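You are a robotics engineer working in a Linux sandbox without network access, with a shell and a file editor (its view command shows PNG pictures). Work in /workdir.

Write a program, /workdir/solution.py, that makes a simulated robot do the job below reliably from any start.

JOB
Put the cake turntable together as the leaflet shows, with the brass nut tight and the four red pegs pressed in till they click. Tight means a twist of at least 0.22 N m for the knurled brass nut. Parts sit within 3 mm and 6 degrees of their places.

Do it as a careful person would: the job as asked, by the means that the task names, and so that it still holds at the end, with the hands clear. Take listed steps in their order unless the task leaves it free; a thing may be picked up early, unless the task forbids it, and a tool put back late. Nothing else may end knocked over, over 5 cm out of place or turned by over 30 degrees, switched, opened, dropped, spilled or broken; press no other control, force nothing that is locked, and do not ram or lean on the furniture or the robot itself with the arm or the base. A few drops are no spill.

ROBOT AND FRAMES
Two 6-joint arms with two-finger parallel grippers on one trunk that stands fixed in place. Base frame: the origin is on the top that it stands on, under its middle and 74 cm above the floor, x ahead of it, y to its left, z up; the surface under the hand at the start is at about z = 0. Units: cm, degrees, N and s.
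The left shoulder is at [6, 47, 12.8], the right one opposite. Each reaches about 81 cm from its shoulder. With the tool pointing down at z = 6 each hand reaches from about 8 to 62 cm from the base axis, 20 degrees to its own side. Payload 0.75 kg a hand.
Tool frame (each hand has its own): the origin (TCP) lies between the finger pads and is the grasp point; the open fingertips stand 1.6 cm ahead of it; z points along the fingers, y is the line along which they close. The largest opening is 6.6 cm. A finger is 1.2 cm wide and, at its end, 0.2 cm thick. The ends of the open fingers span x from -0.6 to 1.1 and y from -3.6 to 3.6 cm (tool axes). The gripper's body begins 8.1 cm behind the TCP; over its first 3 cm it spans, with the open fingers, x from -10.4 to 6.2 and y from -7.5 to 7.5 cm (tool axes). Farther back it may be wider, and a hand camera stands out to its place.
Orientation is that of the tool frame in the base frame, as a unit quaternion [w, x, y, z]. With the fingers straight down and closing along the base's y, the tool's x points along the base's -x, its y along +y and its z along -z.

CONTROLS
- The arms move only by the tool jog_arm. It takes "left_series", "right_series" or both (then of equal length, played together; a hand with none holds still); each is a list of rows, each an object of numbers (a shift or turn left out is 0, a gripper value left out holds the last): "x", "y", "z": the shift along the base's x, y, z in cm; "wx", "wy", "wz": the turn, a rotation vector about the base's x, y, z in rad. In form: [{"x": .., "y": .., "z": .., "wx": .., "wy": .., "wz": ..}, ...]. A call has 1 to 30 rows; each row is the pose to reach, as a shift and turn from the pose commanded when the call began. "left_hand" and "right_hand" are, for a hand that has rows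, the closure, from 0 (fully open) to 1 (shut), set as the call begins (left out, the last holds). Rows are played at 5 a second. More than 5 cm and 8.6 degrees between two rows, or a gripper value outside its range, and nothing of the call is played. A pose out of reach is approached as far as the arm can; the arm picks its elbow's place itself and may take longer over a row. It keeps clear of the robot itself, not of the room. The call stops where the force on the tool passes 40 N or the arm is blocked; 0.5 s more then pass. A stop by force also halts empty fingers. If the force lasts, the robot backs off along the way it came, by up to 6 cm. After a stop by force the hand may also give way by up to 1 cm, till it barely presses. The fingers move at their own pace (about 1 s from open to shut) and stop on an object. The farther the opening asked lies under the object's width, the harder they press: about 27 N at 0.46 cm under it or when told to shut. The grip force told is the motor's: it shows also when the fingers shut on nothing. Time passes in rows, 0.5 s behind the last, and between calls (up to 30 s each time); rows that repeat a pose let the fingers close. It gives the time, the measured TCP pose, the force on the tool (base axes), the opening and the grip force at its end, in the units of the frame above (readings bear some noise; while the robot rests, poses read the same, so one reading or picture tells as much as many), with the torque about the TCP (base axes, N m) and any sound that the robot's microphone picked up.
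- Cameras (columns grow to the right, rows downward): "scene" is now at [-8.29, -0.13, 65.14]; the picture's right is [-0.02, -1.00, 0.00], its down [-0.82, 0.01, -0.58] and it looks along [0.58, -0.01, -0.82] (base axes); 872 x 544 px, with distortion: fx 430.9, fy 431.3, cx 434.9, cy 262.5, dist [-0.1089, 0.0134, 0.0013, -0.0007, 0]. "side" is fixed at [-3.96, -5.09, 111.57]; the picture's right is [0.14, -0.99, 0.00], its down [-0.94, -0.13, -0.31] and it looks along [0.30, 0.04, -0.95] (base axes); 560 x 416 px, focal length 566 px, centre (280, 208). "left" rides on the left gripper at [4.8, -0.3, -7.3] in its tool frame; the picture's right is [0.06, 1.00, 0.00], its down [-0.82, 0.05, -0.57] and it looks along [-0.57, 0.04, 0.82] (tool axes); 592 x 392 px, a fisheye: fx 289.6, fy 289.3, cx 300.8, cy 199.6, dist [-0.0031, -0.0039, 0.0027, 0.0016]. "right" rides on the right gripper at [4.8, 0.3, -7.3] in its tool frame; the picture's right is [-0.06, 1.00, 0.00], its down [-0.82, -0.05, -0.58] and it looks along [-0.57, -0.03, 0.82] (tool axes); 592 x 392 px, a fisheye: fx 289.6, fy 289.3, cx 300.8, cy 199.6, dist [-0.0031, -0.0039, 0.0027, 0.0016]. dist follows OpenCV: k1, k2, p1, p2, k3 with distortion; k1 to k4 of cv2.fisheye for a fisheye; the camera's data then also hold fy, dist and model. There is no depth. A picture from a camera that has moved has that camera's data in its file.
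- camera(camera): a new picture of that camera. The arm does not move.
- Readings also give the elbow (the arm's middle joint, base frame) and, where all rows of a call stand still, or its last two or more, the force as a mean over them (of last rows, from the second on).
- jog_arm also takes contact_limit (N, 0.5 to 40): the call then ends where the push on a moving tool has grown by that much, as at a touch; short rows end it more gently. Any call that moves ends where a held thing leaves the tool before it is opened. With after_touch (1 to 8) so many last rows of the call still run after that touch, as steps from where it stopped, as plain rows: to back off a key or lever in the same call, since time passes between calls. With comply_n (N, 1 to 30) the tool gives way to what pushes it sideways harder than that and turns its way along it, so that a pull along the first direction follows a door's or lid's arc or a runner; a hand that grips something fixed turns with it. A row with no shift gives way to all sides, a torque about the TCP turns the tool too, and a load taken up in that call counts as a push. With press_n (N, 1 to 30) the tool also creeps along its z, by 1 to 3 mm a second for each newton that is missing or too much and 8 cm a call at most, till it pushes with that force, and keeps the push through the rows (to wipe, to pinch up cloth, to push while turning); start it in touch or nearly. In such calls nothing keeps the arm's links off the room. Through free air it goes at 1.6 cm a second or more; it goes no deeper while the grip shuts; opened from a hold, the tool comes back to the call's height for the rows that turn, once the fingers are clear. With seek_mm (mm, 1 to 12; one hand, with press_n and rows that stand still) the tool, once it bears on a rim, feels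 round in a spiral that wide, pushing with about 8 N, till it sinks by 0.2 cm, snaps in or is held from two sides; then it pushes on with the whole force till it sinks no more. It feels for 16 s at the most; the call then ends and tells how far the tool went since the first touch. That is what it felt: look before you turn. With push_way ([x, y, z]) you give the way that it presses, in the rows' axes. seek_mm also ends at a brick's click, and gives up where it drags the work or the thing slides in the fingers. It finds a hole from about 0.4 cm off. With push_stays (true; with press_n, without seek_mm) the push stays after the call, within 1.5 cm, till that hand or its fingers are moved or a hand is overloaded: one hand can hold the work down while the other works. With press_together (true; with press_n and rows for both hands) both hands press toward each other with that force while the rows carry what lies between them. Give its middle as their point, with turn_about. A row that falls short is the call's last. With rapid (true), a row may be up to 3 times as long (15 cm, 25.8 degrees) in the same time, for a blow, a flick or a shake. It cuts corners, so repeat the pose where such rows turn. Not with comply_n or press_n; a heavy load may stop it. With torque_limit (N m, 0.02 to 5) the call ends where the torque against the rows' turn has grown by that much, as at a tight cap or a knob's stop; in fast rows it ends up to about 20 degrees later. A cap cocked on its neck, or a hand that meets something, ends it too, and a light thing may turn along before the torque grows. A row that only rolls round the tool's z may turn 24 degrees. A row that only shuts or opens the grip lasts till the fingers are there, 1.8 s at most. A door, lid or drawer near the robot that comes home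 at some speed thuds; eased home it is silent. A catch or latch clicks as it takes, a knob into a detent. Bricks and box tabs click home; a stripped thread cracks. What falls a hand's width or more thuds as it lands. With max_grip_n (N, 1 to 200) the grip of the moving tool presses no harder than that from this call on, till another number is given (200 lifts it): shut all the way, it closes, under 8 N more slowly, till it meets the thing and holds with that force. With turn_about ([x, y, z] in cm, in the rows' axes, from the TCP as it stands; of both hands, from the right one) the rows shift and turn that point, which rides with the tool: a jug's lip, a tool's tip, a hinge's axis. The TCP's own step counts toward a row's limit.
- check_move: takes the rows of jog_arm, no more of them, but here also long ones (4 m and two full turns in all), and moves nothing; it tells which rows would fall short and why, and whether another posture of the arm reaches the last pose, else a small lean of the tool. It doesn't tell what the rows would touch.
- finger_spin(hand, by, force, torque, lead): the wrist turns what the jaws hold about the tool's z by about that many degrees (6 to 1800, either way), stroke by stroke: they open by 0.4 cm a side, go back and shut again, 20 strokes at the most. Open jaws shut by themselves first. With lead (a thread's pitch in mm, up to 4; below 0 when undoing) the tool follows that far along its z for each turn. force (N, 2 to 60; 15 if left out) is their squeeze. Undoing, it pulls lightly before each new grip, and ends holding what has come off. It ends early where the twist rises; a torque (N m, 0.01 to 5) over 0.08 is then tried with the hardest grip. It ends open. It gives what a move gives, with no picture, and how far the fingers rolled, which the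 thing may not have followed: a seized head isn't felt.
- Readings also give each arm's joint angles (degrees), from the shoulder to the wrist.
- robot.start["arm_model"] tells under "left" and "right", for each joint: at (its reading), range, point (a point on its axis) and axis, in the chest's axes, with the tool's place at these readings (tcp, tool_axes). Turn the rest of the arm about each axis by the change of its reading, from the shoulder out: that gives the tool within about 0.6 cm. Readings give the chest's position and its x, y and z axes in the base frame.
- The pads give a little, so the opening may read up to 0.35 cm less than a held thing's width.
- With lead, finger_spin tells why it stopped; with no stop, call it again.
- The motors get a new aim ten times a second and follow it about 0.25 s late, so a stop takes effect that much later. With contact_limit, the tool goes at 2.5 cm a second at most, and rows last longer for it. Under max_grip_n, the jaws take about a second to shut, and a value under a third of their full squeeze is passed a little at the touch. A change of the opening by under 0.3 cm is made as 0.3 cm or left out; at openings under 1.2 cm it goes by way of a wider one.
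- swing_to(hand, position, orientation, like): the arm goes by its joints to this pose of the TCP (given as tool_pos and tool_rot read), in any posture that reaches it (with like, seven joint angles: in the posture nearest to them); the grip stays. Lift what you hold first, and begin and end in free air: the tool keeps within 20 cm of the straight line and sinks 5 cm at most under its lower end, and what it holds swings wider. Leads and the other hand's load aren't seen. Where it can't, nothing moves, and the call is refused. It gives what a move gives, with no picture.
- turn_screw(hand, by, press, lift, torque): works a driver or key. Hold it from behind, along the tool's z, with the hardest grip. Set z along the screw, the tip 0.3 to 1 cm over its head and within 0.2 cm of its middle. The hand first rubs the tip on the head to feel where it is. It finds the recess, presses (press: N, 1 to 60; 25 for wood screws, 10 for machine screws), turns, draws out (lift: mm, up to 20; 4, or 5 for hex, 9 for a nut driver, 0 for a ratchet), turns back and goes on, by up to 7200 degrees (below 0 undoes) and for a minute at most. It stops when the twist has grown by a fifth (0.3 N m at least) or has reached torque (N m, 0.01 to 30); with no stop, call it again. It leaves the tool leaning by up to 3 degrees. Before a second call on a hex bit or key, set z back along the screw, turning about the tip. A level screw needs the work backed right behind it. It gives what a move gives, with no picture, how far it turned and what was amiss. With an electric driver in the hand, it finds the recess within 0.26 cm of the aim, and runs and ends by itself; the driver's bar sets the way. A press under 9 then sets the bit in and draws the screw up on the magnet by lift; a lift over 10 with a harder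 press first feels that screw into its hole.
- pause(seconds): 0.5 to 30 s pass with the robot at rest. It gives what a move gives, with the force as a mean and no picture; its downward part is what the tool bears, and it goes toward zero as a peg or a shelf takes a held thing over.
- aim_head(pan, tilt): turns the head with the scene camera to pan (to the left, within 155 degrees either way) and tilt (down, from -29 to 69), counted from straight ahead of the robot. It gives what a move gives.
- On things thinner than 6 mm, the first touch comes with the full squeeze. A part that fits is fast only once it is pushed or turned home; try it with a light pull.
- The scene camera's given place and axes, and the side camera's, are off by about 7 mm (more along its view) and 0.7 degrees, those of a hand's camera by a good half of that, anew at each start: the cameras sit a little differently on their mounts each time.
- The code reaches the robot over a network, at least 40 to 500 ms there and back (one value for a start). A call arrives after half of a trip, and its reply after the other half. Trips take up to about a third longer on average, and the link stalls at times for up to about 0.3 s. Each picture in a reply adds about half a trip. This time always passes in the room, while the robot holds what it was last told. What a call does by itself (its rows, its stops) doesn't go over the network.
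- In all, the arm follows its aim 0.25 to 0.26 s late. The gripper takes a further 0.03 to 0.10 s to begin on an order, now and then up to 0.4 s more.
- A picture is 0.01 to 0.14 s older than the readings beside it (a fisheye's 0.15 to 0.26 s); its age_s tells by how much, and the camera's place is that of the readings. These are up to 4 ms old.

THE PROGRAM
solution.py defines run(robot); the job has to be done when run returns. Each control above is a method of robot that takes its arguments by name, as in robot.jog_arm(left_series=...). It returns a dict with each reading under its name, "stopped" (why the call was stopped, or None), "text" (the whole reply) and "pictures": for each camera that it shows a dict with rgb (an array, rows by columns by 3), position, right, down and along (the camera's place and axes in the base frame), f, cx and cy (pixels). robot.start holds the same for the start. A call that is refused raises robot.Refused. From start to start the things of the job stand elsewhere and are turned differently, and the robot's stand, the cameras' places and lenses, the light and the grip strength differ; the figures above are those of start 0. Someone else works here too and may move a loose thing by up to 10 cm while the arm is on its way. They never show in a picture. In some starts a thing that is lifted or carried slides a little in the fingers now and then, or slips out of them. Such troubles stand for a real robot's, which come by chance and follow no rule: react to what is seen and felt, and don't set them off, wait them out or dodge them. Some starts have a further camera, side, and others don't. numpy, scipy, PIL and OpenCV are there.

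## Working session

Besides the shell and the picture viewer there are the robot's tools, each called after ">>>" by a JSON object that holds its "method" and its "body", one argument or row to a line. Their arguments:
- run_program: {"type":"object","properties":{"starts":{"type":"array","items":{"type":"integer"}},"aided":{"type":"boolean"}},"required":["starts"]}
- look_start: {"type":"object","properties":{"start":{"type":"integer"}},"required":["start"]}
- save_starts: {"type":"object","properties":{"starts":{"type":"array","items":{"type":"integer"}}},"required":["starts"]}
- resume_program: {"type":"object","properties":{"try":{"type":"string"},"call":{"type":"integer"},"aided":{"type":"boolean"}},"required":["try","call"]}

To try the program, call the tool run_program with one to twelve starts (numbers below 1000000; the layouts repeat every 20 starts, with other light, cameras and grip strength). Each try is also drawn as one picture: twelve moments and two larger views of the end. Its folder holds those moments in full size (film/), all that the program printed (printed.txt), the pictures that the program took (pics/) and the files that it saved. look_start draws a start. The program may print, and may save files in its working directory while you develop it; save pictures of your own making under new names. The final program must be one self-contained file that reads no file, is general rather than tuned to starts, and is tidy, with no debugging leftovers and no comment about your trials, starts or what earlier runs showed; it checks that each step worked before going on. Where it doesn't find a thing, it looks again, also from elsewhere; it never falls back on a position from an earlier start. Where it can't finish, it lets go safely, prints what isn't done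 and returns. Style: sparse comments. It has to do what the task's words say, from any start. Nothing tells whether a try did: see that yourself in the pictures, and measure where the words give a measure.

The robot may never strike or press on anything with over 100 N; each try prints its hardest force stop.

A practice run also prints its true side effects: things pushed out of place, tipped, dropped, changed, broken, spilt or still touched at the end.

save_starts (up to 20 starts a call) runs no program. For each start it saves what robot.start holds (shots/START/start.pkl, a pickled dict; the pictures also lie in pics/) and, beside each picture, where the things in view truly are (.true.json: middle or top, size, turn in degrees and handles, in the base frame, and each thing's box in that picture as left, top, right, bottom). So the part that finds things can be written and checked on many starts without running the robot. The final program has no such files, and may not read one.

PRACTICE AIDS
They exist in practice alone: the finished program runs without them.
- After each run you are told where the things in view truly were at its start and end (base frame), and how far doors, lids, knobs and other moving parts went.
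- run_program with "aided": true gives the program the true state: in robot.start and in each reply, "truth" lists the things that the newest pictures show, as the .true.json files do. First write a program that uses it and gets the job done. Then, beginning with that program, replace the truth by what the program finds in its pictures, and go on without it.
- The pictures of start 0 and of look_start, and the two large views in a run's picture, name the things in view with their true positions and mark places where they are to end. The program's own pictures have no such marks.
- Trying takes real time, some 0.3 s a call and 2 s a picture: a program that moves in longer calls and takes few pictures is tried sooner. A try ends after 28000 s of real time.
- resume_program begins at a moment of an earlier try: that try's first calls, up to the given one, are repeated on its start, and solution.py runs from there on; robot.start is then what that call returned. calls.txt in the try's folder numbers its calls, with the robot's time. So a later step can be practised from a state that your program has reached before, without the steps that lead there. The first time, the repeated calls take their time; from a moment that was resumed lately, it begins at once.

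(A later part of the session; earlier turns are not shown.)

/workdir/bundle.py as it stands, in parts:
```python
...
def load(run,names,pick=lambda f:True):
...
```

```bash
cd /workdir; cat src/e_arm.py src/d_survey.py
```

```text
# The fingertips' middle in the tool frame.
TIP = frame((.42, 0, 1.6))
# A joint that moves rests this far (degrees) behind its aim, and sags by SAG.
PLAY = np.radians([.17, .85, .55, .15, .3, .3])
SAG = np.radians([0, 0, .6, 0, -.1, 0])
FULL_OPENING = 6.6
# N m for each degree that the last joint lags behind its aim.
WRIST_SPRING = .175


class Chain:
    """Kinematics of one arm, from its shoulder to the fingertips' middle."""

    def __init__(self, start, side):
        model = start['arm_model'][side]
        points = np.array(model['point']) + start['chest position']
        self.shoulder, elbow, wrist = points[1], points[3], points[5]
        self.upper, self.fore = length(elbow - self.shoulder), length(wrist - elbow)
        self.hand = length(np.array(model['tcp']) + start['chest position'] - wrist)
        self.to_wrist = inverse(TIP)[:3, 3] - self.hand * Z

    def wrist(self, pose):
        return carry(pose, self.to_wrist)

    def slack(self, pose):
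        return self.upper + self.fore - length(self.wrist(pose) - self.shoulder)

    def forward(self, q):
        waist = spin(q[0] * Z)
        fore = waist @ spin((q[1] + q[2]) * Y)
        wrist = self.shoulder + self.upper * (waist @ spin(q[1] * Y))[:, 2] + self.fore * fore[:, 2]
        rotation = fore @ spin(q[3] * Z) @ spin(q[4] * Y) @ spin(q[5] * Z)
        return frame(wrist - rotation @ self.to_wrist, rotation)

    def solve(self, pose, near):
        way = self.wrist(pose) - self.shoulder
        cosine = (way @ way - self.upper ** 2 - self.fore ** 2) / (2 * self.upper * self.fore)
        elbow = np.arccos(np.clip(cosine, -1, 1))
        waist = np.arctan2(way[1], way[0])
        lift = (np.arctan2(length(way[:2]), way[2])
                - np.arctan2(self.fore * np.sin(elbow), self.upper + self.fore * np.cos(elbow)))
        rest = (spin(waist * Z) @ spin((lift + elbow) * Y)).T @ pose[:3, :3]
        options = [np.array([waist, lift, elbow, np.arctan2(s * rest[1, 2], s * rest[0, 2]),
                             s * np.arccos(np.clip(rest[2, 2], -1, 1)), np.arctan2(s * rest[2, 1], -s * rest[2, 0])])
                   for s in SIDES]
        return min(options, key=lambda q: abs(q[3] - near[3]) + abs(q[4] - near[4]))

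    def jacobian(self, q):
        pose = self.forward(q)
        return np.stack([difference(self.forward(q + 1e-5 * e), pose) / 1e-5 for e in np.eye(6)], 1)


class Arm:
    """One arm with its camera. Poses are those of the fingertips' middle, corrected by what it has seen."""

    def __init__(self, robot, side):
        self.robot, self.side = robot, side
        self.chain = Chain(robot.start, side)
        self.joints = np.radians([0, 0, 0, 0, 90, 0])
        self.take(robot.start)
        self.lag = -SAG
        self.offsets, self.doubt = np.zeros(6), np.eye(6) * np.radians(1.5) ** 2
        view = View(robot.start['pictures'][side])
        self.rays = view.rays()
        self.told_mount = inverse(self.chain.forward(self.joints)) @ view.pose
        self.mount = self.told_mount
        self.last_measured = self.joints
        self.seen, self.scene_shift = {}, None

    def take(self, reply):
        w, x, y, z = reply[self.side + '_tool_rot']
        tool = frame(reply[self.side + '_tool_pos'], Rotation.from_quat([x, y, z, w]).as_matrix())
        self.joints = self.chain.solve(tool @ TIP, self.joints)
        self.opening = reply[self.side + '_opening']
        self.force = np.array(reply[self.side + '_contact_force'])
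        self.twist = reply[self.side + '_wrist_torque'][2]
        self.reply = reply
        return reply

    @property
    def pose(self):
        return self.chain.forward(self.joints + self.offsets)

    def solve(self, pose, near=None):
        return self.chain.solve(pose, self.joints if near is None else near) - self.offsets

    def reaches(self, pose, slack=.8):
        q = self.chain.solve(pose, np.radians([0, 0, 0, 0, 90, 0])) - self.offsets
        return self.chain.slack(pose) > slack and 20 < np.degrees(q[4]) < 121 and abs(np.degrees(q[5])) < 166

    def within_reach(self, pose, slack=.6):
        """The pose, leant about the fingertips as far as it takes to reach it."""
        axis = unit(np.cross(pose[:3, 3] - self.chain.shoulder, Z))
        for _ in range(90):
            if self.chain.slack(pose) > slack:
                break
            pose = frame(pose[:3, 3], turn(axis, .5) @ pose[:3, :3])
        return pose

    def lean_for(self, place, heading, least, usual=25, slack=4):
        """The least lean that keeps the arm from stretching straight; None if the place is out of reach."""
        for lean in range(least, 36, 5):
            if self.reaches(leaning(place, heading, lean), slack if lean < usual else 1):
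                return lean
        return None

    def heading(self, place):
        way = place[:2] - self.chain.shoulder[:2]
        return float(np.degrees(np.arctan2(way[1], way[0])))

    def play(self, aims, opening=None, free=True, **options):
        """Plays rows of joint aims and keeps track of how far the joints lag behind them."""
        origin = self.chain.forward(self.joints + self.lag) @ inverse(TIP)
        changes = [difference(self.chain.forward(aim) @ inverse(TIP), origin) for aim in aims]
        options[self.side + '_series'] = [dict(zip(('x', 'y', 'z', 'wx', 'wy', 'wz'), map(float, c))) for c in changes]
        if opening is not None:
            options[self.side + '_hand'] = float(np.clip(1 - opening / FULL_OPENING, 0, 1))
        before = expected = self.joints
        for aim in aims:
            expected = np.clip(expected, aim + SAG - PLAY, aim + SAG + PLAY)
        reply = self.take(self.robot.jog_arm(**options))
        went = self.joints - before
        if reply['stopped'] or 'press_n' in options:
            self.lag = np.sign(went) * PLAY - SAG
        elif free:
            slipped = (abs(expected - before) < 1e-6) & (abs(went) > np.radians(.25))
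            self.lag = np.where(slipped, np.sign(went) * PLAY - SAG, aims[-1] - expected)
        else:
            self.lag = aims[-1] - self.joints
        return reply

    def route(self, start, goal, near, step):
        """Joint rows along which the fingertips run straight and the hand rolls the way its joint allows."""
        roll = self.solve(goal, near)[5] - near[5]
        swing = rotvec(goal[:3, :3] @ spin(-roll * Z) @ start[:3, :3].T)
        way, angle = goal[:3, 3] - start[:3, 3], length(swing + roll * start[:3, 2])
        count = int(np.ceil(max(length(way) / step, np.degrees(angle) / min(6.5, 3 * step), 1)))
        shares = np.arange(1, count + 1) / count
        if count > 2:
            shares = np.r_[.35 / count, shares[:-1], 1 - .3 / count, 1]
        rows = []
        for share in shares:
            pose = frame(start[:3, 3] + share * way, spin(share * swing) @ start[:3, :3] @ spin(share * roll * Z))
            near = self.solve(self.within_reach(pose, .4), near)
            rows.append(near)
        return rows

    def move(self, *goals, step=3.2, opening=None, free=True, **options):
        rows, start = [self.joints], self.pose
        for goal in goals:
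            rows += self.route(start, goal, rows[-1], step)
            start = goal
        while len(rows) > 1:
            batch, rows = rows[:25], rows[24:]
            aims, lag, anchor = [], self.lag, batch[0]
            for row in batch[1:]:
                going = abs(row - anchor) > np.radians(.08)
                lag = np.where(going, np.sign(row - anchor) * PLAY - SAG, lag)
                anchor = np.where(going, row, anchor)
                aims.append(anchor + lag)
            aims = self.spaced(aims)
            for first in range(0, len(aims), 30):
                if self.play(aims[first:first + 30], opening, free, **options)['stopped']:
                    return False
        return True

    def travel(self, goal, clear, **options):
        """Goes to a pose by way of a height that is clear of everything."""
        ends = (self.pose, goal) if gap(self.pose, goal) > 2.5 else ()
        above = [self.within_reach(shifted(end, (clear - end[2, 3]) * Z)) for end in ends if end[2, 3] < clear - .3]
        if not self.move(*above, goal, **options):
            raise Failed(f'the {self.side} arm was stopped on its way')

    def spaced(self, aims):
        """The aims with rows put in wherever a step would be too long for the robot."""
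        rows = [self.joints + self.lag]
        for aim in aims:
            change = difference(self.chain.forward(aim), self.chain.forward(rows[-1]))
            count = int(np.ceil(max(length(change[:3]) / 4.5, np.degrees(length(change[3:])) / 8.2, 1)))
            rows += list(np.linspace(rows[-1], aim, count + 1)[1:])
        return rows[1:]

    def correct(self, goal, tolerance, point=(0, 0, 0), pace=1.0, **options):
        """One short move of a point that rides with the hand; joints that would have to unstick are spared."""
        across, up, degrees = tolerance
        scale = 1 / np.r_[across, across, up, np.radians([degrees] * 3)]
        miss = difference(goal @ frame(point), self.pose @ frame(point))
        jacobian = self.chain.jacobian(self.joints + self.offsets)
        jacobian[:3] += np.cross(jacobian[3:].T, self.pose[:3, :3] @ point).T
        jacobian *= scale[:, None]
        choices = []
        for used in itertools.product((False, True), repeat=6):
            used = np.array(used)
            columns = jacobian * used
            change = np.linalg.solve(columns.T @ columns + np.eye(6) / np.radians(4) ** 2, columns.T @ (miss * scale))
            lag = np.where(used, np.sign(change) * PLAY - SAG, self.lag)
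            risk = (np.radians(.03) * used + .15 * abs(lag - self.lag)) * length(jacobian.T)
            choices.append((np.sum((miss * scale - jacobian @ change) ** 2) + np.sum(risk ** 2), change, lag))
        _, change, lag = min(choices[1:], key=lambda choice: choice[0])
        count = min(int(length(miss[:3]) / pace) + 1, 20)
        shares = np.r_[np.arange(1, count + 1) / count, 1]
        return self.play(self.spaced([self.joints + lag + share * change for share in shares]), **options)

    def settle(self, goal, tolerance=(.06, .2, 1.5), point=(0, 0, 0), tries=6):
        """Corrects till the point is within tolerance: cm across, cm in height, degrees."""
        for attempt in range(tries + 1):
            miss = difference(goal @ frame(point), self.pose @ frame(point))
            if np.all(np.array([length(miss[:2]), abs(miss[2]), np.degrees(length(miss[3:]))]) < tolerance):
                return True
            if attempt == tries or self.correct(goal, tolerance, point)['stopped']:
                return False

    def grip(self, opening, rows=2, **options):
        self.play([self.joints + self.lag] * rows, opening, free=False, **options)
        return self.opening

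    def sink(self, goal, point, pace=.4):
        """Goes down to a goal without leaning on what is in the way; tells how far above it the hand stays."""
        self.correct(goal, (.05, .15, 2.5), point, pace, free=False)
        return float((carry(self.pose, point) - carry(goal, point))[2])

    def press(self, force, rows=2, **options):
        return self.play([self.joints + self.lag] * rows, press_n=force, push_way=[0, 0, -1], **options)

    def roll(self, to, pace, **options):
        """Turns the last joint alone to an angle, by pace degrees a row."""
        aim = self.joints + self.lag
        change = np.radians(to) - aim[5]
        count = int(np.ceil(abs(np.degrees(change)) / pace))
        aims = [aim + change * (k + 1) / count * np.eye(6)[5] for k in range(count)]
        for first in range(0, count, 30):
            if self.play(aims[first:first + 30], free=False, **options)['stopped']:
                return False
        return True

    def tighten(self, twist):
        """Winds the last joint up in small steps till it bears a twist; False if the thing keeps turning."""
        for _ in range(8):
            if self.twist > twist:
                break
            self.roll(np.degrees(self.joints + self.lag)[5] + np.clip((twist + .04 - self.twist) / WRIST_SPRING, .4, 5), 1.5)
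            say('tighten', np.degrees(self.joints[5]), self.twist)  #dev
        self.lag[5] = np.radians(self.twist / WRIST_SPRING)
        return self.twist > twist

    def haul(self, shift):
        """Drags what the hand holds across the table, leading it by as much as it takes."""
        goal = self.pose[:3, 3] + shift
        for _ in range(int(length(shift)) + 8):
            miss = (goal - self.pose[:3, 3]) * [1, 1, 0]
            if miss @ unit(shift) < .3 or self.opening < .5:
                break
            change = self.solve(shifted(self.pose, miss * min(1, 1.2 / length(miss)))) - self.joints
            if self.play([self.joints + self.lag + share * change for share in (.33, .67, 1)], free=False)['stopped']:
                break
            say('haul', goal - self.pose[:3, 3], self.force, self.opening)  #dev
        self.relax()

    def relax(self):
        """Takes the aim back to where the hand is, so that it stops pushing."""
        aim = self.joints + np.clip(self.lag + SAG, -.5 * PLAY, .5 * PLAY) - SAG
        self.play(self.spaced([aim]), free=False)

    def look(self):
        view = View(self.robot.camera(camera=self.side)['pictures'][self.side])
        joints = self.chain.solve(view.pose @ inverse(self.told_mount), self.joints)
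        view.joints = joints + self.offsets
        view.number = _SPY[0].pictures  #dev
        view.hand = self.chain.forward(view.joints)
        view.pose = view.hand @ self.mount
        view.blind[(self.rays[..., 2] < np.cos(np.radians(60))) | self.finger_mask()] = 1
        return view

    def finger_mask(self):
        eye, mask = self.mount[:3, 3], False
        for s in SIDES:
            near, far = (np.array([x, s * (self.opening / 2 - .1), .04]) for x in (.57, -.5))
            inside = np.array([-.3, s * (self.opening / 2 + .6), -2.5]) - eye

            def within(point, way):
                normal = np.cross(point - eye, way)
                return self.rays @ (np.sign(normal @ inside) * normal @ self.mount[:3, :3]).astype(np.float32) > 0

            mask |= (within(near, far - near) & within(far, (-.367, s * .104, -1))
                     & (within(near, (.22, s * .457, -1)) | within(np.array([1.6, 0, -4]), Y)))
        return mask

    def calibrate(self):
        """Finds where the camera truly sits, from the open fingers' outline."""
        view = View(self.robot.camera(camera=self.side)['pictures'][self.side])
        view.pose = self.told_mount
        fingers = finger_shape(self.opening)
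        fit = view.search(lambda eye: fingers, frame(), (1.3, 1.0, 1.6), (1, 1, 1, .3, .3, .5), tries=6)
        if fit.good(.7):
            self.mount = inverse(fit.pose) @ self.told_mount
        return fit.good(.7)

    def measure(self, view, shape, guess, span=0.0, yaws=(0,)):
        """Fits a thing that lies level at the guess's height, and corrects the joints' offsets by it."""
        guess = upright(guess[:3, 3], yaw_of(guess))
        jacobian = self.chain.jacobian(view.joints)
        lever = guess[:3, 3] - view.hand[:3, 3]
        rows = np.vstack([jacobian[2] + np.cross(jacobian[3:].T, lever)[:, 2], jacobian[3:5]])
        drift = np.radians(.05) + .008 * length((view.joints - self.last_measured)[:5])
        doubt = self.doubt + np.eye(6) * drift ** 2
        before = rows @ doubt @ rows.T + np.diag([.15, np.radians(.4), np.radians(.4)]) ** 2
        up, roll, pitch = np.sqrt(np.diag(before))
        spread = (span + .5, span + .5, up, np.degrees(roll), np.degrees(pitch), 3 + span + np.ptp(yaws))
        fit = view.search(shape, guess, (span, span, min(1.5 * up, 2)), spread, yaws) if span else view.refine(shape, guess, spread)
        if fit.good():
            gain = doubt @ rows.T @ np.linalg.inv(before)
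            change = -gain @ difference(fit.pose, guess)[2:5]
            known = np.linalg.inv(np.linalg.inv(before) + np.linalg.inv(fit.doubt[2:5, 2:5]) - np.diag(1 / np.diag(before)))
            self.doubt = doubt - gain @ (before - known) @ gain.T
            self.offsets, view.joints = self.offsets + change, view.joints + change
            self.last_measured = view.joints
            correction = self.chain.forward(view.joints) @ inverse(view.hand)
            view.hand, view.pose, fit.pose = correction @ view.hand, correction @ view.pose, correction @ fit.pose
        return fit

    def inspect(self, view, shape, held, spread, span=None):
        """Fits a thing between the fingers, in the hand's frame."""
        close = copy.copy(view)
        close.pose = self.mount
        return close.search(shape, held, span, spread) if span else close.refine(shape, held, spread)


def disc_kernel(inner, outer, rim):
    def kernel(x, y):
        radius = np.hypot(x, y)
        return 1.0 * ((radius >= inner) & (radius < outer)) - ((radius > outer + .3 * rim) & (radius < outer + 1.3 * rim))
    return kernel


def board_kernel(half_x, half_y, yaw):
    def kernel(x, y):
        c, s = np.cos(np.radians(yaw)), np.sin(np.radians(yaw))
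        beyond = np.maximum(abs(c * x + s * y) - half_x, abs(c * y - s * x) - half_y)
        return 1.0 * (beyond < 0) - ((beyond > .4) & (beyond < 1.8))
    return kernel


def peg_row_kernel(yaw):
    def kernel(x, y):
        spots = [carry(upright((0, 0, 0), yaw) @ stand_slot(k), (0, 0, 0)) for k in range(1, 5)]
        radius = np.min([np.hypot(x - spot[0], y - spot[1]) for spot in spots], 0)
        return 1.0 * (radius < .9) - ((radius > 1.3) & (radius < 2.1))
    return kernel


def best_of(fits):
    return max(fits, key=lambda fit: fit.share * fit.seen / (fit.seen + 12))


def find_in_scene(view, name, shape, z):
    """Searches the whole table for a part or rack that stands level at a known height."""
    cue, kernels, yaws, span = {
        'base': (TEAL, [(0, disc_kernel(0, 9.5, 2))], np.arange(-20, 25, 5), (1.2, 1.2, 0)),
        'cover': (DARK, [(0, disc_kernel(0, 9.5, 1.5))], np.arange(-20, 25, 5), (1.2, 1.2, 0)),
        'platter': (BRIGHT, [(0, disc_kernel(0, 10.8, 1.5))], np.arange(-45, 45, 6), (1.2, 1.2, 0)),
        'nut': (BRASS, [(0, disc_kernel(1.4, 2.3, 1))], (0,), (.8, .8, 0)),
        'rack': (WOOD, [(a, board_kernel(2.4, 18.8, a)) for a in range(-12, 13, 4)], (-1.5, 0, 1.5), (1.2, 7, 0)),
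        'stand': (RED, [(a, peg_row_kernel(a)) for a in range(-12, 13, 6)], (-2, 0, 2), (1.2, 5.5, 0))}[name]
    image = view.log @ CUES[cue]
    spread = (5, 5, .3, .5, .5, .1 if name == 'nut' else 40)
    fits = []
    for yaw, kernel in sorted(kernels, key=lambda option: abs(option[0])):
        for place in view.peaks(image, z, kernel, 5):
            fits.append(view.search(shape, upright(place, yaw), span, spread, yaws, tries=3))
            if fits[-1].good(.9):
                return fits[-1]
    return best_of(fits)
```

```bash
cd /workdir; cat src/a_geometry.py src/b_vision.py
```

```text
"""Assembles the cake turntable: base, eight rollers, cover, nut, spindle, platter, four pegs."""
import copy
import itertools

import cv2
import numpy as np
from scipy.spatial.transform import Rotation

X, Y, Z = np.eye(3)
DOWN = np.diag([-1.0, 1.0, -1.0])


class Failed(Exception):
    """A step could not be finished."""


def turn(axis, degrees):
    return spin(np.radians(degrees) * np.asarray(axis, float))


def spin(vector):
    return cv2.Rodrigues(np.asarray(vector, float))[0]


def rotvec(matrix):
    return Rotation.from_matrix(matrix).as_rotvec()


def frame(position=(0, 0, 0), rotation=np.eye(3)):
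    pose = np.eye(4)
    pose[:3, :3], pose[:3, 3] = rotation, position
    return pose


def inverse(pose):
    return frame(-pose[:3, :3].T @ pose[:3, 3], pose[:3, :3].T)


def carry(pose, points):
    return np.asarray(points, float) @ pose[:3, :3].T + pose[:3, 3]


def shifted(pose, by):
    return frame(pose[:3, 3] + by, pose[:3, :3])


def nudged(pose, change):
    return frame(pose[:3, 3] + change[:3], spin(change[3:]) @ pose[:3, :3])


def difference(pose, origin):
    return np.r_[pose[:3, 3] - origin[:3, 3], rotvec(pose[:3, :3] @ origin[:3, :3].T)]


def upright(position, yaw=0.0):
    return frame(position, turn(Z, yaw))


def leaning(position, heading, lean):
    """A hand that points down and, by lean, along heading; its camera is on the low side."""
    return frame(position, turn(Z, heading) @ turn(Y, -lean) @ DOWN)


def yaw_of(pose):
    return float(np.degrees(np.arctan2(pose[1, 0], pose[0, 0])))


def tilt_of(pose):
    return float(np.degrees(np.arccos(np.clip(pose[2, 2], -1, 1))))


def wrap(angle, period=360.0):
    return (angle + period / 2) % period - period / 2


def length(vectors):
    return np.linalg.norm(vectors, axis=-1)


def unit(vectors):
    return vectors / (length(vectors)[..., None] + 1e-12)


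def gap(a, b):
    return float(length(a[:2, 3] - b[:2, 3]))


# An outline is an array of edge points: place, tangent, inward direction, colour cue.
ANY, BRIGHT, DARK, GREEN, TEAL, WOOD, RED, BRASS, PALE, GREY = range(10)
CUES = np.array([[.33, .33, .33], [.33, .33, .33], [-.33, -.33, -.33], [0, 1, 0], [-1, .6, .4],
                 [1, 0, -1], [1, -1, 0], [.5, .5, -1], [.1, .3, .6], [-.8, 0, .8]], np.float32)


def edge_points(places, tangents, inward, cue):
    places = np.atleast_2d(places)
    return np.hstack([places, np.broadcast_to(tangents, places.shape),
                      np.broadcast_to(inward, places.shape), np.full((len(places), 1), cue)])


def line(a, b, count, inward, cue):
    a, b = np.asarray(a, float), np.asarray(b, float)
    steps = (np.arange(count)[:, None] + .5) / count
    return edge_points(a + steps * (b - a), unit(b - a), inward, cue)


def radials(count):
    angles = (np.arange(count) + .5) * 2 * np.pi / count
    return np.c_[np.cos(angles), np.sin(angles), np.zeros(count)]


def cylinder(radius, low, high):
    return np.vstack([radius * radials(32) + z * Z for z in (low, high)])


def ring(radius, centre, count, cue):
    out = radials(count)
    return edge_points(centre + radius * out, np.cross(Z, out), -out, cue)


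def moved(edges, pose):
    rotation = pose[:3, :3].T
    return np.hstack([carry(pose, edges[:, :3]), edges[:, 3:6] @ rotation, edges[:, 6:9] @ rotation, edges[:, 9:]])


def around(edges, count):
    return np.vstack([moved(edges, upright((0, 0, 0), 360 * k / count)) for k in range(count)])


def silhouette(profile, eye, cue, count, per_cm=5):
    """Outline of a convex turned body; its profile runs (radius, z) from the top down."""
    profile = np.asarray(profile, float)
    slopes = np.diff(profile, axis=0)
    normals = np.vstack([[0, 1], unit(np.c_[-slopes[:, 1], slopes[:, 0]]), [0, -1]])
    out, parts = radials(count), []
    for (radius, z), above, below in zip(profile, normals, normals[1:]):
        places = radius * out + z * Z
        faces = [n[0] * out + n[1] * Z for n in (above, below)]
        front = [((eye - places) * face).sum(1) > 0 for face in faces]
        parts.append(edge_points(places, np.cross(Z, out), -faces[0] - faces[1], cue)[front[0] != front[1]])
    for a, b, normal in zip(profile, profile[1:], normals[1:]):
        cosine = (normal[0] * a[0] - normal[1] * (eye[2] - a[1])) / (normal[0] * length(eye[:2]) + 1e-9)
        if abs(cosine) < 1:
            for angle in np.arctan2(eye[1], eye[0]) + np.array([1, -1]) * np.arccos(cosine):
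                way = np.array([np.cos(angle), np.sin(angle), 0])
                parts.append(line(a[0] * way + a[1] * Z, b[0] * way + b[1] * Z, int(length(b - a) * per_cm),
                                  -normal[0] * way - normal[1] * Z, cue))
    return np.vstack(parts)


def unhidden(edges, eye, radius, low, high, pose=np.eye(4)):
    """The edge points whose line of sight misses a cylinder."""
    back = inverse(pose)
    start = carry(back, edges[:, :3])
    way = carry(back, eye) - start
    ends = (np.array([[low], [high]]) - start[:, 2]) / np.where(abs(way[:, 2]) < 1e-9, 1e-9, way[:, 2])
    first, last = np.maximum(ends.min(0), 0), np.minimum(ends.max(0), 1)
    nearest = np.clip(-(start * way)[:, :2].sum(1) / ((way[:, :2] ** 2).sum(1) + 1e-9), first, last)
    return edges[(first >= last) | (length(start[:, :2] + nearest[:, None] * way[:, :2]) > radius)]


def sample(image, pixels):
    flat = np.asarray(pixels, np.float32).reshape(pixels.shape[0], -1, 2)
    values = cv2.remap(image, flat, None, cv2.INTER_LINEAR, borderMode=cv2.BORDER_REPLICATE)
    return values.reshape(pixels.shape[:-1] + image.shape[2:])


class Fit:
    """A pose found in a picture, with how many edge points were in view and what share agreed."""

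    def __init__(self, pose, seen=0, share=0.0, doubt=None):
        self.pose, self.seen, self.share, self.doubt = pose, seen, share, doubt

    def good(self, share=.55, seen=30):
        return self.share >= share and self.seen >= seen


class View:
    def __init__(self, picture):
        axes = np.array([picture[k] for k in ('right', 'down', 'along')], float).T
        self.pose = frame(picture['position'], spin(rotvec(axes)))
        self.focal = np.array([picture['f'], picture.get('fy', picture['f'])])
        self.centre = np.array([picture['cx'], picture['cy']])
        self.fisheye = picture.get('model') == 'fisheye'
        self.dist = np.r_[picture.get('dist', ()), np.zeros(5)]
        self.rgb = cv2.GaussianBlur(np.asarray(picture['rgb'], np.float32), (0, 0), .6)
        self.log = np.log(self.rgb + 14)
        self.blind = np.ones(self.rgb.shape[:2], np.float32)
        self.blind[3:-3, 3:-3] = 0

    def lens(self, points):
        x, y, z = points[..., 0], points[..., 1], points[..., 2]
        k = self.dist
        if self.fisheye:
            radius = np.hypot(x, y) + 1e-9
            angle = np.arctan2(radius, z)
            a2 = angle * angle
            gain = angle * (1 + a2 * (k[0] + a2 * (k[1] + a2 * (k[2] + a2 * k[3])))) / radius
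            return np.stack([x * gain, y * gain], -1) * self.focal + self.centre
        x, y = np.clip(x / np.maximum(z, 1e-3), -1.6, 1.6), np.clip(y / np.maximum(z, 1e-3), -1.6, 1.6)
        r2 = x * x + y * y
        gain = 1 + r2 * (k[0] + r2 * (k[1] + r2 * k[4]))
        return np.stack([x * gain + 2 * k[2] * x * y + k[3] * (r2 + 2 * x * x),
                         y * gain + 2 * k[3] * x * y + k[2] * (r2 + 2 * y * y)], -1) * self.focal + self.centre

    def project(self, points):
        return self.lens((np.asarray(points, float) - self.pose[:3, 3]) @ self.pose[:3, :3])

    def rays(self):
        """Each pixel's direction in a fisheye's own axes."""
        rows, columns = np.indices(self.blind.shape)
        offset = (np.stack([columns, rows], -1) - self.centre) / self.focal
        angle = length(offset)
        return np.dstack([unit(offset) * np.sin(angle)[..., None], np.cos(angle)]).astype(np.float32)

    def visible(self, points):
        return sample(self.blind, self.project(points)[:, None])[:, 0] < .1

    def colours(self, points):
        """Log colours at those of the points that are in view."""
        return sample(self.log, self.project(points)[:, None])[:, 0][self.visible(points)]

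    def hide(self, pose, *hulls):
        """Leaves out the parts of the picture that convex bodies cover."""
        self.blind = self.blind.copy()
        for hull in hulls:
            cv2.fillConvexPoly(self.blind, cv2.convexHull(self.project(carry(pose, hull)).round().astype(np.int32)), 1)

    def edges(self, shape, pose):
        """A shape's edge points in the world, with their pixels and inward normals."""
        edges = moved(shape(carry(inverse(pose), self.pose[:3, 3])), pose)
        pixels = self.project(edges[:, :3])
        normals = unit(self.project(edges[:, :3] + .01 * edges[:, 3:6]) - pixels)[:, ::-1] * [1, -1]
        inward = self.project(edges[:, :3] + .01 * edges[:, 6:9]) - pixels
        normals *= np.where((normals * inward).sum(1) < 0, -1, 1)[:, None]
        return edges[:, :3], pixels, normals, edges[:, 9].astype(int)

    def matches(self, shape, pose, reach):
        """For each visible edge point, the nearest fitting step in colour along its normal."""
        points, pixels, normals, cues = self.edges(shape, pose)
        keep = sample(self.blind, pixels[:, None])[:, 0] < .1
        points, pixels, normals, cues = points[keep], pixels[keep], normals[keep], cues[keep]
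        if not len(points):
            return points, pixels, normals, np.zeros(0, bool)
        steps = np.arange(-reach - 1.5, reach + 1.6, .5)
        grid = pixels[:, None] + steps[:, None] * normals[:, None]
        along = normals[:, None, ::-1] * [1, -1]
        colours = sum(sample(self.rgb, grid + k * along) for k in (-1, 0, 1)) / 3
        change = np.log((colours[:, 5:-1] + 14) / (colours[:, 1:-5] + 14))
        strength = np.where(cues[:, None] == ANY, .6 * length(change), np.einsum('nkc,nc->nk', change, CUES[cues]))
        strength *= sample(self.blind, grid[:, 3:-3]) < .5
        steps, rows = steps[3:-3], np.arange(len(points))
        padded = np.pad(strength, ((0, 0), (1, 1)), constant_values=9)
        peaks = (strength >= padded[:, :-2]) & (strength >= padded[:, 2:])
        best = np.argmax(peaks * np.sqrt(np.clip(strength, 0, .6)) * (1 - .5 * (steps / reach) ** 2), 1)
        slope = np.einsum('nkc,nc->nk', colours[:, 4:-2] - colours[:, 2:-4],
                          colours[rows, best + 5] - colours[rows, best + 1])
        weight = np.maximum(slope, 0) ** 3 * (abs(steps - steps[best, None]) < 1.3) + 1e-9
        offsets = (weight * steps).sum(1) / weight.sum(1)
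        return points, pixels + offsets[:, None] * normals, normals, peaks[rows, best] & (strength[rows, best] > .05)

    def refine(self, shape, pose, spread, prior=None, reaches=(6, 4, 3, 2.5)):
        """Robust fit of a shape's pose; spread is the prior's width in cm (3) and degrees (3)."""
        prior = pose if prior is None else prior
        stiffness = 1 / (np.asarray(spread, float) * np.r_[1, 1, 1, np.radians([1, 1, 1])]) ** 2
        for reach in reaches:
            points, targets, normals, found = self.matches(shape, pose, reach)
            if found.sum() < 6:
                return Fit(pose, len(points))
            own = carry(inverse(pose), points)
            for _ in range(3):
                points = carry(pose, own)
                misses = ((self.project(points) - targets) * normals).sum(1)
                pull = np.stack([((self.project(points + 1e-3 * axis) - targets) * normals).sum(1) - misses
                                 for axis in (X, Y, Z)], 1) / 1e-3
                jacobian = np.hstack([pull, np.cross(points - pose[:3, 3], pull)])
                weights = found / (1 + (misses / (.35 * reach)) ** 2) ** 2
                weighted = jacobian.T * weights
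                doubt = np.linalg.inv(weighted @ jacobian + np.diag(stiffness))
                pose = nudged(pose, -doubt @ (weighted @ misses + stiffness * difference(pose, prior)))
        return Fit(pose, len(points), float(np.mean(found & (abs(misses) < 1.0))), doubt)

    def search(self, shape, pose, span, spread, yaws=(0,), tries=4):
        """Best fit within span (cm along x, y, z) of a pose."""
        distance = length(pose[:3, 3] - self.pose[:3, 3])
        step = max(2.5 * distance / self.focal[0], np.sqrt(span[0] * span[1]) / 14)
        blur = step * self.focal[0] / distance
        axes = [np.arange(-(s // d), s // d + 1) * d for s, d in zip(span, (step, step, 2.5 * step))]
        shifts = np.stack(np.meshgrid(*axes), -1).reshape(-1, 3)
        soft = cv2.GaussianBlur(self.log, (0, 0), .4 * blur)
        options = []
        for yaw in yaws:
            start = frame(pose[:3, 3], turn(Z, yaw) @ pose[:3, :3])
            points, _, normals, cues = self.edges(shape, start)
            chosen = np.random.default_rng(0).permutation(len(points))[:140]
            pixels = self.project(points[chosen] + shifts[:, None])
            across = .7 * blur * normals[chosen]
            change = sample(soft, pixels + across) - sample(soft, pixels - across)
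            strength = np.einsum('gnc,nc->gn', change, CUES[cues[chosen]])
            strength = np.where(cues[chosen] == ANY, .6 * abs(strength), strength)
            seen = sample(self.blind, pixels) < .1
            scores = (np.clip(strength, -.1, .25) * seen).sum(1) / (seen.sum(1) + 12)
            options += [(scores[k], shifted(start, shifts[k])) for k in np.argsort(-scores)[:40]]
        starts = []
        for _, start in sorted(options, key=lambda option: -option[0]):
            if len(starts) < tries and all(length(difference(start, s) * [1, 1, .4, 0, 0, 6]) > 2.2 * step for s in starts):
                starts.append(start)
        reaches = (max(6, 1.8 * blur), max(5, blur), 4, 3, 2.5)
        fits = [self.refine(shape, start, spread, pose, reaches) for start in starts]
        return max(fits, key=lambda fit: fit.share * fit.seen / (fit.seen + 12))

    def peaks(self, cue, z, kernel, count=3, scale=3):
        """Places at a height where a colour cue best matches a kernel, a function of x and y."""
        xs, ys = np.arange(2, 66, 1 / scale), np.arange(-58, 62, 1 / scale)
        pixels = self.project(np.stack(np.broadcast_arrays(xs[:, None], ys, z), -1))
        near = np.arange(-24 * scale, 24 * scale + 1) / scale
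        weights = kernel(near[:, None], near[None]).astype(np.float32)
        for sign in (1, -1):
            weights[weights * sign > 0] /= abs(weights[weights * sign > 0].sum())
        response = cv2.filter2D(sample(cue, pixels), -1, weights, borderType=cv2.BORDER_REPLICATE)
        response[sample(self.blind, pixels) > .1] = -9
        places = []
        for _ in range(count):
            i, j = np.unravel_index(response.argmax(), response.shape)
            places.append(np.array([xs[i], ys[j], z]))
            cv2.circle(response, (int(j), int(i)), 3 * scale, -9, -1)
        return places
```

```bash
cd /workdir; cat src/c_shapes.py; cat mont.py
```

```text
# Sizes in cm. A part's frame lies in its top face; a roller's in its middle, x along the axle.
MAT = 1.4
BASE_TOP, BASE_RADIUS, POCKET_RING, POST = 7.4, 9.7, 7.37, 2.43
POST_RADIUS, POST_BORE = 1.4, .615
RACK_TOP, RACK_PITCH, AXLE_DEPTH = 3.8, 4.7, .3
STAND_TOP, STAND_PITCH = 3.05, 4.6
COVER_PLATE, HUB_RADIUS, HUB = .28, 2.58, 1.1
NUT_RADIUS, NUT_BORE, NUT = 2.22, 1.48, 1.2
PLATTER_RADIUS, PLATTER, SLAB, PEG_RING, PLATTER_TOP = 11.0, 2.6, .6, 6.66, 11.3
PEG_RADIUS, PEG_HEAD, PEG = .9, 1.45, 2.2
SPINDLE_RADIUS, SPINDLE, SPINDLE_TOP = .6, 3.8, 3.8
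AXLE_ALONG_X = frame(rotation=turn(Y, 90))
SIDES = (1, -1)


def pocket_edges(cue):
    parts = [line((-.75, t * 1.806, 0), (.75, t * 1.806, 0), 4, t * Y, cue) for t in SIDES]
    parts += [line((s * 1.604, -.28, 0), (s * 1.604, .28, 0), 2, s * X, cue) for s in SIDES]
    for s, t in itertools.product(SIDES, SIDES):
        parts.append(line((s * .827, t * .45, 0), (s * .827, t * 1.75, 0), 3, s * X, cue))
        parts.append(line((s * .92, t * .333, 0), (s * 1.55, t * .333, 0), 2, t * Y, cue))
    return np.vstack(parts)


def pocket(k):
    return upright((0, 0, 0), 45 * k) @ frame((POCKET_RING, 0, -AXLE_DEPTH))


def rack_slot(k):
    return frame((0, (3.5 - k) * RACK_PITCH, -AXLE_DEPTH))


def stand_slot(k):
    """Slot 0 holds the spindle, slots 1 to 4 the pegs."""
    return frame((0, (k - 2) * STAND_PITCH, PEG_HEAD if k else 2.55))


def peg_hole(k):
    return upright((0, 0, 0), 45 + 90 * k) @ frame((PEG_RING, 0, 0))


BASE_POCKETS = around(moved(pocket_edges(GREEN), frame((POCKET_RING, 0, 0))), 8)
RACK_POCKETS = np.vstack([moved(pocket_edges(WOOD), frame(rack_slot(k)[:3, 3] * Y)) for k in range(8)])
WINDOWS = around(np.vstack([line((POCKET_RING + s * .96, -1.7, 0), (POCKET_RING + s * .96, 1.7, 0), 5, s * X, DARK) for s in SIDES]
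                           + [line((POCKET_RING - .8, t * 1.8, 0), (POCKET_RING + .8, t * 1.8, 0), 3, t * Y, DARK) for t in SIDES]), 8)


def clear_of_rollers(edges, eye, seats):
    for seat in seats:
        edges = unhidden(edges, eye, 1.66, -.76, .76, seat @ AXLE_ALONG_X)
    return edges


def facing(edges, eye):
    """Which of a top face's edges show the wall below them."""
    return ((eye - edges[:, :3]) * edges[:, 6:9]).sum(1) < 0


def base_shape(eye, filled=()):
    rim = ring(BASE_RADIUS, 0, 110, TEAL)
    rim[facing(rim, eye), 9] = GREEN
    edges = clear_of_rollers(np.vstack([rim, BASE_POCKETS]), eye, [pocket(k) for k in filled])
    return np.vstack([unhidden(edges, eye, 1.55, 0, POST), ring(POST_BORE, POST * Z, 14, DARK)])


def board(half_x, half_y, height, eye):
    parts = []
    for s in SIDES:
        parts.append(line((s * half_x, -half_y, 0), (s * half_x, half_y, 0), int(3 * half_y), -s * X, WOOD))
        parts.append(line((-half_x, s * half_y, 0), (half_x, s * half_y, 0), 8, -s * Y, WOOD))
    edges = np.vstack(parts)
    edges[facing(edges, eye), 2] = -height
    return edges


def rack_shape(eye, filled=range(8)):
    pockets = RACK_POCKETS.copy()
    pockets[:, 9] = BRIGHT
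    edges = np.vstack([board(2.31, 19.05, RACK_TOP - MAT, eye), pockets])
    return clear_of_rollers(edges, eye, [rack_slot(k) for k in filled])


def roller_shape(eye, sunk=False):
    own = carry(inverse(AXLE_ALONG_X), eye)
    wheel = silhouette([(1.45, .7), (1.6, .55), (1.6, -.55), (1.45, -.7)], own, ANY, 56, 8)
    axle = unhidden(silhouette([(.28, 1.5), (.28, -1.5)], own, ANY, 12, 6), own, 1.62, -.78, .78)
    edges = moved(np.vstack([unhidden(wheel, own, .3, -1.5, 1.5), axle]), AXLE_ALONG_X)
    return edges[edges[:, 2] > AXLE_DEPTH + .05] if sunk else edges


def peg_shape(eye):
    return silhouette([(PEG_RADIUS - .08, 0), (PEG_RADIUS, -.08), (PEG_RADIUS, -PEG_HEAD)], eye, RED, 36, 7)


def spindle_shape(eye, showing=SPINDLE):
    edges = silhouette([(.45, 0), (SPINDLE_RADIUS, -.15), (SPINDLE_RADIUS, .15 - SPINDLE), (.45, -SPINDLE)], eye, ANY, 28, 7)
    return edges[edges[:, 2] > -showing - .01]


def stand_shape(eye, filled=range(5)):
    edges = board(1.6, 11.2, STAND_TOP - MAT, eye)
    parts = []
    for k in filled:
        seat = stand_slot(k)
        own = carry(inverse(seat), eye)
        edges = unhidden(edges, eye, PEG_RADIUS + .1 if k else SPINDLE_RADIUS + .1, -3, 0, seat)
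        parts.append(moved(peg_shape(own) if k else spindle_shape(own, 1.2), seat))
    return np.vstack([edges] + parts)


def cover_shape(eye, cue=DARK):
    edges = np.vstack([ring(BASE_RADIUS, 0, 110, DARK), WINDOWS])
    edges[facing(edges, eye), 2] = -COVER_PLATE
    edges[:, 9] = cue
    return np.vstack([unhidden(edges, eye, HUB_RADIUS + .1, 0, HUB), ring(1.49, HUB * Z, 16, ANY),
                      ring(HUB_RADIUS, HUB * Z, 16, ANY)])


def post_shape(eye, nut=False, spindle=False):
    """What stands out of the cover's middle, in the cover's frame."""
    top = POST - COVER_PLATE
    if nut:
        edges = silhouette([(NUT_RADIUS, HUB + NUT), (NUT_RADIUS, HUB)], eye, BRASS, 64)
    else:
        edges = np.vstack([silhouette([(POST_RADIUS, top), (POST_RADIUS, HUB)], eye, ANY, 44),
                           unhidden(silhouette([(HUB_RADIUS, HUB), (HUB_RADIUS, 0)], eye, ANY, 40, 3), eye, 1.5, HUB, top)])
    if not spindle:
        return np.vstack([edges, ring(POST_BORE, top * Z, 28, DARK)])
    seat = frame((SPINDLE_TOP - COVER_PLATE) * Z)
    return np.vstack([unhidden(edges, eye, SPINDLE_RADIUS + .1, -SPINDLE, 0, seat),
                      moved(spindle_shape(carry(inverse(seat), eye), SPINDLE_TOP - POST - .2), seat)])


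def covered_shape(eye, nut=False, spindle=False):
    """The cover as it lies on the base, with the rollers in its windows."""
    seats = [frame(-COVER_PLATE * Z) @ pocket(k) for k in range(8)]
    rim = ring(BASE_RADIUS, 0, 150, ANY)
    rim[facing(rim, eye), 2] = -COVER_PLATE
    wheels = np.vstack([moved(roller_shape(carry(inverse(seat), eye), True), seat) for seat in seats])
    wheels[:, 9] = BRIGHT
    edges = np.vstack([clear_of_rollers(rim, eye, seats), wheels[wheels[:, 2] > .15][::3]])
    return np.vstack([unhidden(edges, eye, HUB_RADIUS + .1, 0, HUB + NUT + spindle), post_shape(eye, nut, spindle)])


def nut_face(eye):
    outer = ring(NUT_RADIUS, 0, 56, BRASS)
    return np.vstack([outer[~facing(outer, eye)], ring(NUT_BORE, 0, 36, ANY)])


def nut_shape(eye):
    upper, lower = ring(NUT_BORE, 0, 36, BRASS), ring(NUT_BORE, -NUT * Z, 36, BRASS)
    inner = np.vstack([upper, lower]) * np.r_[np.ones(6), -np.ones(3), 1]
    other = np.where(inner[:, 2] < 0, 0, -NUT)
    through = inner[:, :3] + (eye - inner[:, :3]) * ((other - inner[:, 2]) / (eye[2] - inner[:, 2]))[:, None]
    return np.vstack([silhouette([(NUT_RADIUS, 0), (NUT_RADIUS, -NUT)], eye, BRASS, 56),
                      inner[length(through[:, :2]) < NUT_BORE]])


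def platter_shape(eye, pegs=()):
    rim = ring(PLATTER_RADIUS, 0, 110, BRIGHT)
    rim[facing(rim, eye), 2] = -SLAB
    edges = np.vstack([rim, ring(.664, 0, 20, DARK)] + [ring(.4, peg_hole(k)[:3, 3], 14, DARK) for k in range(4)])
    seats = [peg_hole(k) @ frame(PEG_HEAD * Z) for k in pegs]
    for seat in seats:
        edges = unhidden(edges, eye, PEG_RADIUS + .1, -PEG_HEAD - .1, .3, seat)
    return np.vstack([edges] + [moved(peg_shape(carry(inverse(seat), eye)), seat)[::2] for seat in seats])


def finger_shape(opening):
    """Silhouette of both fingers, in a frame between their tips."""
    parts = []
    for s in SIDES:
        near, far = np.array([.5, s * (opening / 2 - .03), 0]), np.array([-.49, s * (opening / 2 - .03), 0])
        back, out = np.array([-.367, s * .104, -1]), np.array([.194, s * .457, -1])
        parts += [line(near - .08 * X, far + .08 * X, 14, s * Y, ANY),
                  line(far + .1 * back, far + 3 * back, 16, s * Y, ANY),
                  line(near + s * .17 * Y + .2 * out, near + s * .17 * Y + 2.5 * out, 16, -X, ANY)]
    edges = np.vstack(parts)
    edges[:, 9] = DARK
    return edges


def hand_hulls(opening):
    """Corner points of convex pieces of the hand, in the fingertips' frame."""
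    hulls = []
    for s in SIDES:
        rows = [(0, .5, -.5, .25), (3.5, 1.2, -1.8, 1.9), (4, 2, -2, 4.2), (9.7, 2.4, -3, 4.2)]
        corners = [[(x, s * (opening / 2 + y), -back) for x in (near, far) for y in (0, out)] for back, near, far, out in rows]
        hulls += [np.vstack(corners[:2]), np.vstack(corners[2:])]
    for xs, y in (((5.8, -10.8), 2.5), ((2.6, -3.4), 7.5)):
        hulls.append(np.array(list(itertools.product(xs, (y, -y), (-9.7, -14)))))
    return hulls


def hand_points(opening):
    """Points all over the hand, and along its camera's view of the fingertips."""
    return np.vstack([(hull[:, None] * share + hull * (1 - share)).reshape(-1, 3)
                      for hull in hand_hulls(opening) for share in (.5, .75)] + [np.linspace((4.4, 0, -8.9), (2.3, 0, -1), 8)])


class Part:
    """A small part: its outline, convex pieces that cover it, its width in a grip, how it can shift there."""

    def __init__(self, name, shape, hulls, width, shift=(.4, .15, .3, 1.5, 4, 1.5)):
        self.name, self.shape, self.hulls, self.width, self.shift = name, shape, hulls, width, shift


ROLLER_PART = Part('roller', roller_shape, [carry(AXLE_ALONG_X, cylinder(*size)) for size in ((1.75, -.85, .85), (.38, -1.6, 1.6))],
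                   1.4, (.4, .15, .3, 2, .1, 2))
NUT_PART = Part('nut', nut_shape, [cylinder(NUT_RADIUS + .15, -NUT - .1, .1)], 2 * NUT_RADIUS, (.4, .15, .3, .5, .8, .5))
SPINDLE_PART = Part('spindle', spindle_shape, [cylinder(SPINDLE_RADIUS + .1, -SPINDLE - .1, .1)], 2 * SPINDLE_RADIUS)
PEG_PART = Part('peg', peg_shape, [cylinder(PEG_RADIUS + .1, -PEG_HEAD - .1, .1), cylinder(.45, -PEG - .1, 0)], 2 * PEG_RADIUS)
import sys,numpy as np,cv2
def mont(files,cols,scale=1.0,out='m.png',crop=None):
    ims=[]
    for f in files:
        im=cv2.imread(f) if isinstance(f,str) else f
        if im is None: continue
        if crop: im=im[crop[1]:crop[3],crop[0]:crop[2]]
        im=cv2.resize(im,None,fx=scale,fy=scale,interpolation=cv2.INTER_AREA if scale<1 else cv2.INTER_CUBIC)
        if isinstance(f,str): cv2.putText(im,f[-28:],(3,14),0,0.45,(0,255,0),1)
        ims.append(im)
    h=max(i.shape[0] for i in ims);w=max(i.shape[1] for i in ims)
    rows=(len(ims)+cols-1)//cols
    M=np.zeros((rows*h,cols*w,3),np.uint8)
    for k,i in enumerate(ims): M[k//cols*h:k//cols*h+i.shape[0],k%cols*w:k%cols*w+i.shape[1]]=i
    cv2.imwrite(out,M)
if __name__=='__main__':
    mont(sys.argv[4:],int(sys.argv[2]),float(sys.argv[3]),sys.argv[1])
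```

```bash
cd /workdir; python3 - <<'E'
import pickle
L=pickle.load(open('runs/020_start5/log.pkl','rb'))
for l in L:
    if 'snap' in l['r']['text']:
        print(l['n'],l['kw'].keys(),{k:v for k,v in l['r'].items() if not k.startswith(('left','right','text','truth','chest','head'))}); print(l['r']['text'][-500:]); break
E
grep -n "press\|sunk" runs/020_start5/printed.txt | head -30; ls runs
```

```text
373 dict_keys(['press_n', 'push_way', 'left_series']) {'stopped': None, 'time': 672.9, 'heard': 'snap', 'stops so far': 1}
013, 1.0, -0.025]
right_contact_force: [1.1, -0.6, 0.4]
right_mean force: [0.54, 0.28, -0.14]
right_wrist_torque: [0.02, -0.03, -0.08]
right_opening: 6.6
right_grasp_force: 0.1
right_joint angles: [4.9, -34.5, 0.0, 118.2, -2.8, 96.3, 6.0]
right_elbow: [-6.01, -48.01, 40.89]
left joints allow a turn about the tool's z of: [170.0, -170.0]
chest position: [0.0, 0.01, 12.81]
chest axes: [[1.0, 0.0, 0.0001], [0.0, 1.0, 0.0], [-0.0001, 0.0, 1.0]]
head pan, tilt: [0.1, 55.1]
heard: snap
stops so far: 1
35:[368 666s] sunk 0.53 [-0.06  0.07 -0.53] [ 8.5 -7.6  5.6]
36:[370 668s] press 6 [-0.14  0.14 -0.5 ] [ 7.4 -6.9  9.3] [([43.8, 11.4, 12.1], -85.0, 2)]
37:[372 670s] press 10 [-0.29  0.25 -0.37] [ 5.5 -6.  11.6] [([43.9, 11.3, 12.0], -85.0, 2)]
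39:[374 673s] press 15 [-0.37  0.36 -0.02] [ 4.7 -4.3 13.5] [([43.9, 11.2, 11.6], -85.0, 3)]
40:[376 675s] press 20 [-0.57  0.54  0.09] [ 4.2 -3.7 22.8] [([44.1, 11.0, 11.6], -86.0, 2)]
41:[378 678s] press 25 [-0.91  0.82  0.1 ] [ 5.1 -4.1 26.2] [([44.4, 10.8, 11.6], -87.0, 3)]
42:[380 680s] press 30 [-0.99  0.86  0.12] [ 2.6 -3.4 35.7] [([44.5, 10.8, 11.6], -87.0, 3)]
60:[404 717s] sunk 0.42 [-0.14  0.13 -0.42] [-4.9  5.   6.9]
61:[406 719s] press 6 [-0.15  0.15 -0.41] [-0.5  0.   9.2] [([34.4, 9.4, 12.0], -94.0, 2)]
62:[408 721s] press 10 [-0.18  0.17 -0.37] [-0.5 -0.6 14.5] [([34.5, 9.4, 11.9], -94.0, 2)]
64:[410 724s] press 15 [-0.24  0.25  0.  ] [ 0.3 -0.7 18.3] [([34.5, 9.4, 11.6], -95.0, 2)]
65:[412 726s] press 20 [-0.25  0.33  0.04] [-1.4  1.8 23. ] [([34.5, 9.3, 11.6], -95.0, 2)]
66:[414 728s] press 25 [-0.31  0.44  0.28] [-1.9  2.6 24.3] [([34.5, 9.3, 11.6], -95.0, 2)]
67:[416 731s] press 30 [-0.33  0.54  0.33] [-4.8  5.3 35.2] [([34.5, 9.2, 11.5], -95.0, 2)]
85:[435 761s] sunk 0.6 [-0.07  0.06 -0.6 ] [ 5.1 -8.8  6.8]
86:[437 763s] press 6 [-0.05  0.07 -0.56] [ 6.  -9.8  8.9] [([36.5, 0.2, 12.1], -100.0, 1)]
87:[439 765s] press 10 [-0.12  0.14 -0.41] [ 5.8 -8.  13.1] [([36.5, 0.2, 12.0], -100.0, 1)]
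89:[441 768s] press 15 [-0.17  0.23 -0.07] [ 1.5 -1.5 11.6] [([36.6, 0.1, 11.6], -100.0, 2)]
90:[443 770s] press 20 [-0.41  0.41  0.01] [ 4.1 -2.8 22.1] [([36.8, 0.0, 11.6], -100.0, 1)]
91:[445 773s] press 25 [-0.74  0.62  0.08] [ 5.2 -3.6 27.2] [([37.1, -0.2, 11.6], -99.0, 0)]
92:[447 775s] press 30 [-0.97  0.74  0.12] [ 4.  -4.3 33.4] [([37.3, -0.3, 11.6], -99.0, 1)]
110:[466 805s] sunk 0.66 [-0.16  0.08 -0.66] [ 0.9 -1.1  5.4]
111:[468 807s] press 6 [-0.23  0.19 -0.53] [ 2.7 -4.  10.2] []
112:[470 810s] press 10 [-0.25  0.25 -0.32] [ 3.3 -5.7 13.9] []
114:[472 812s] press 15 [-0.25  0.23  0.04] [ 1.3 -0.9 16.6] []
115:[474 814s] press 20 [-0.27  0.28  0.05] [-2.6  1.1 22.7] []
116:[476 817s] press 25 [-0.4   0.48  0.2 ] [-2.9  1.  27.1] []
117:[478 819s] press 30 [-0.42  0.56  0.23] [-4.6  3.4 33.3] []
002_start5
003_start3
004_start9
005_start5
006_start5
007_start5
008_start5
009_start5
010_start5
011_start5
012_start5
013_start5
014_start5
015_start5
016_start5
017_start5
018_start5
019_start5
020_start5
```

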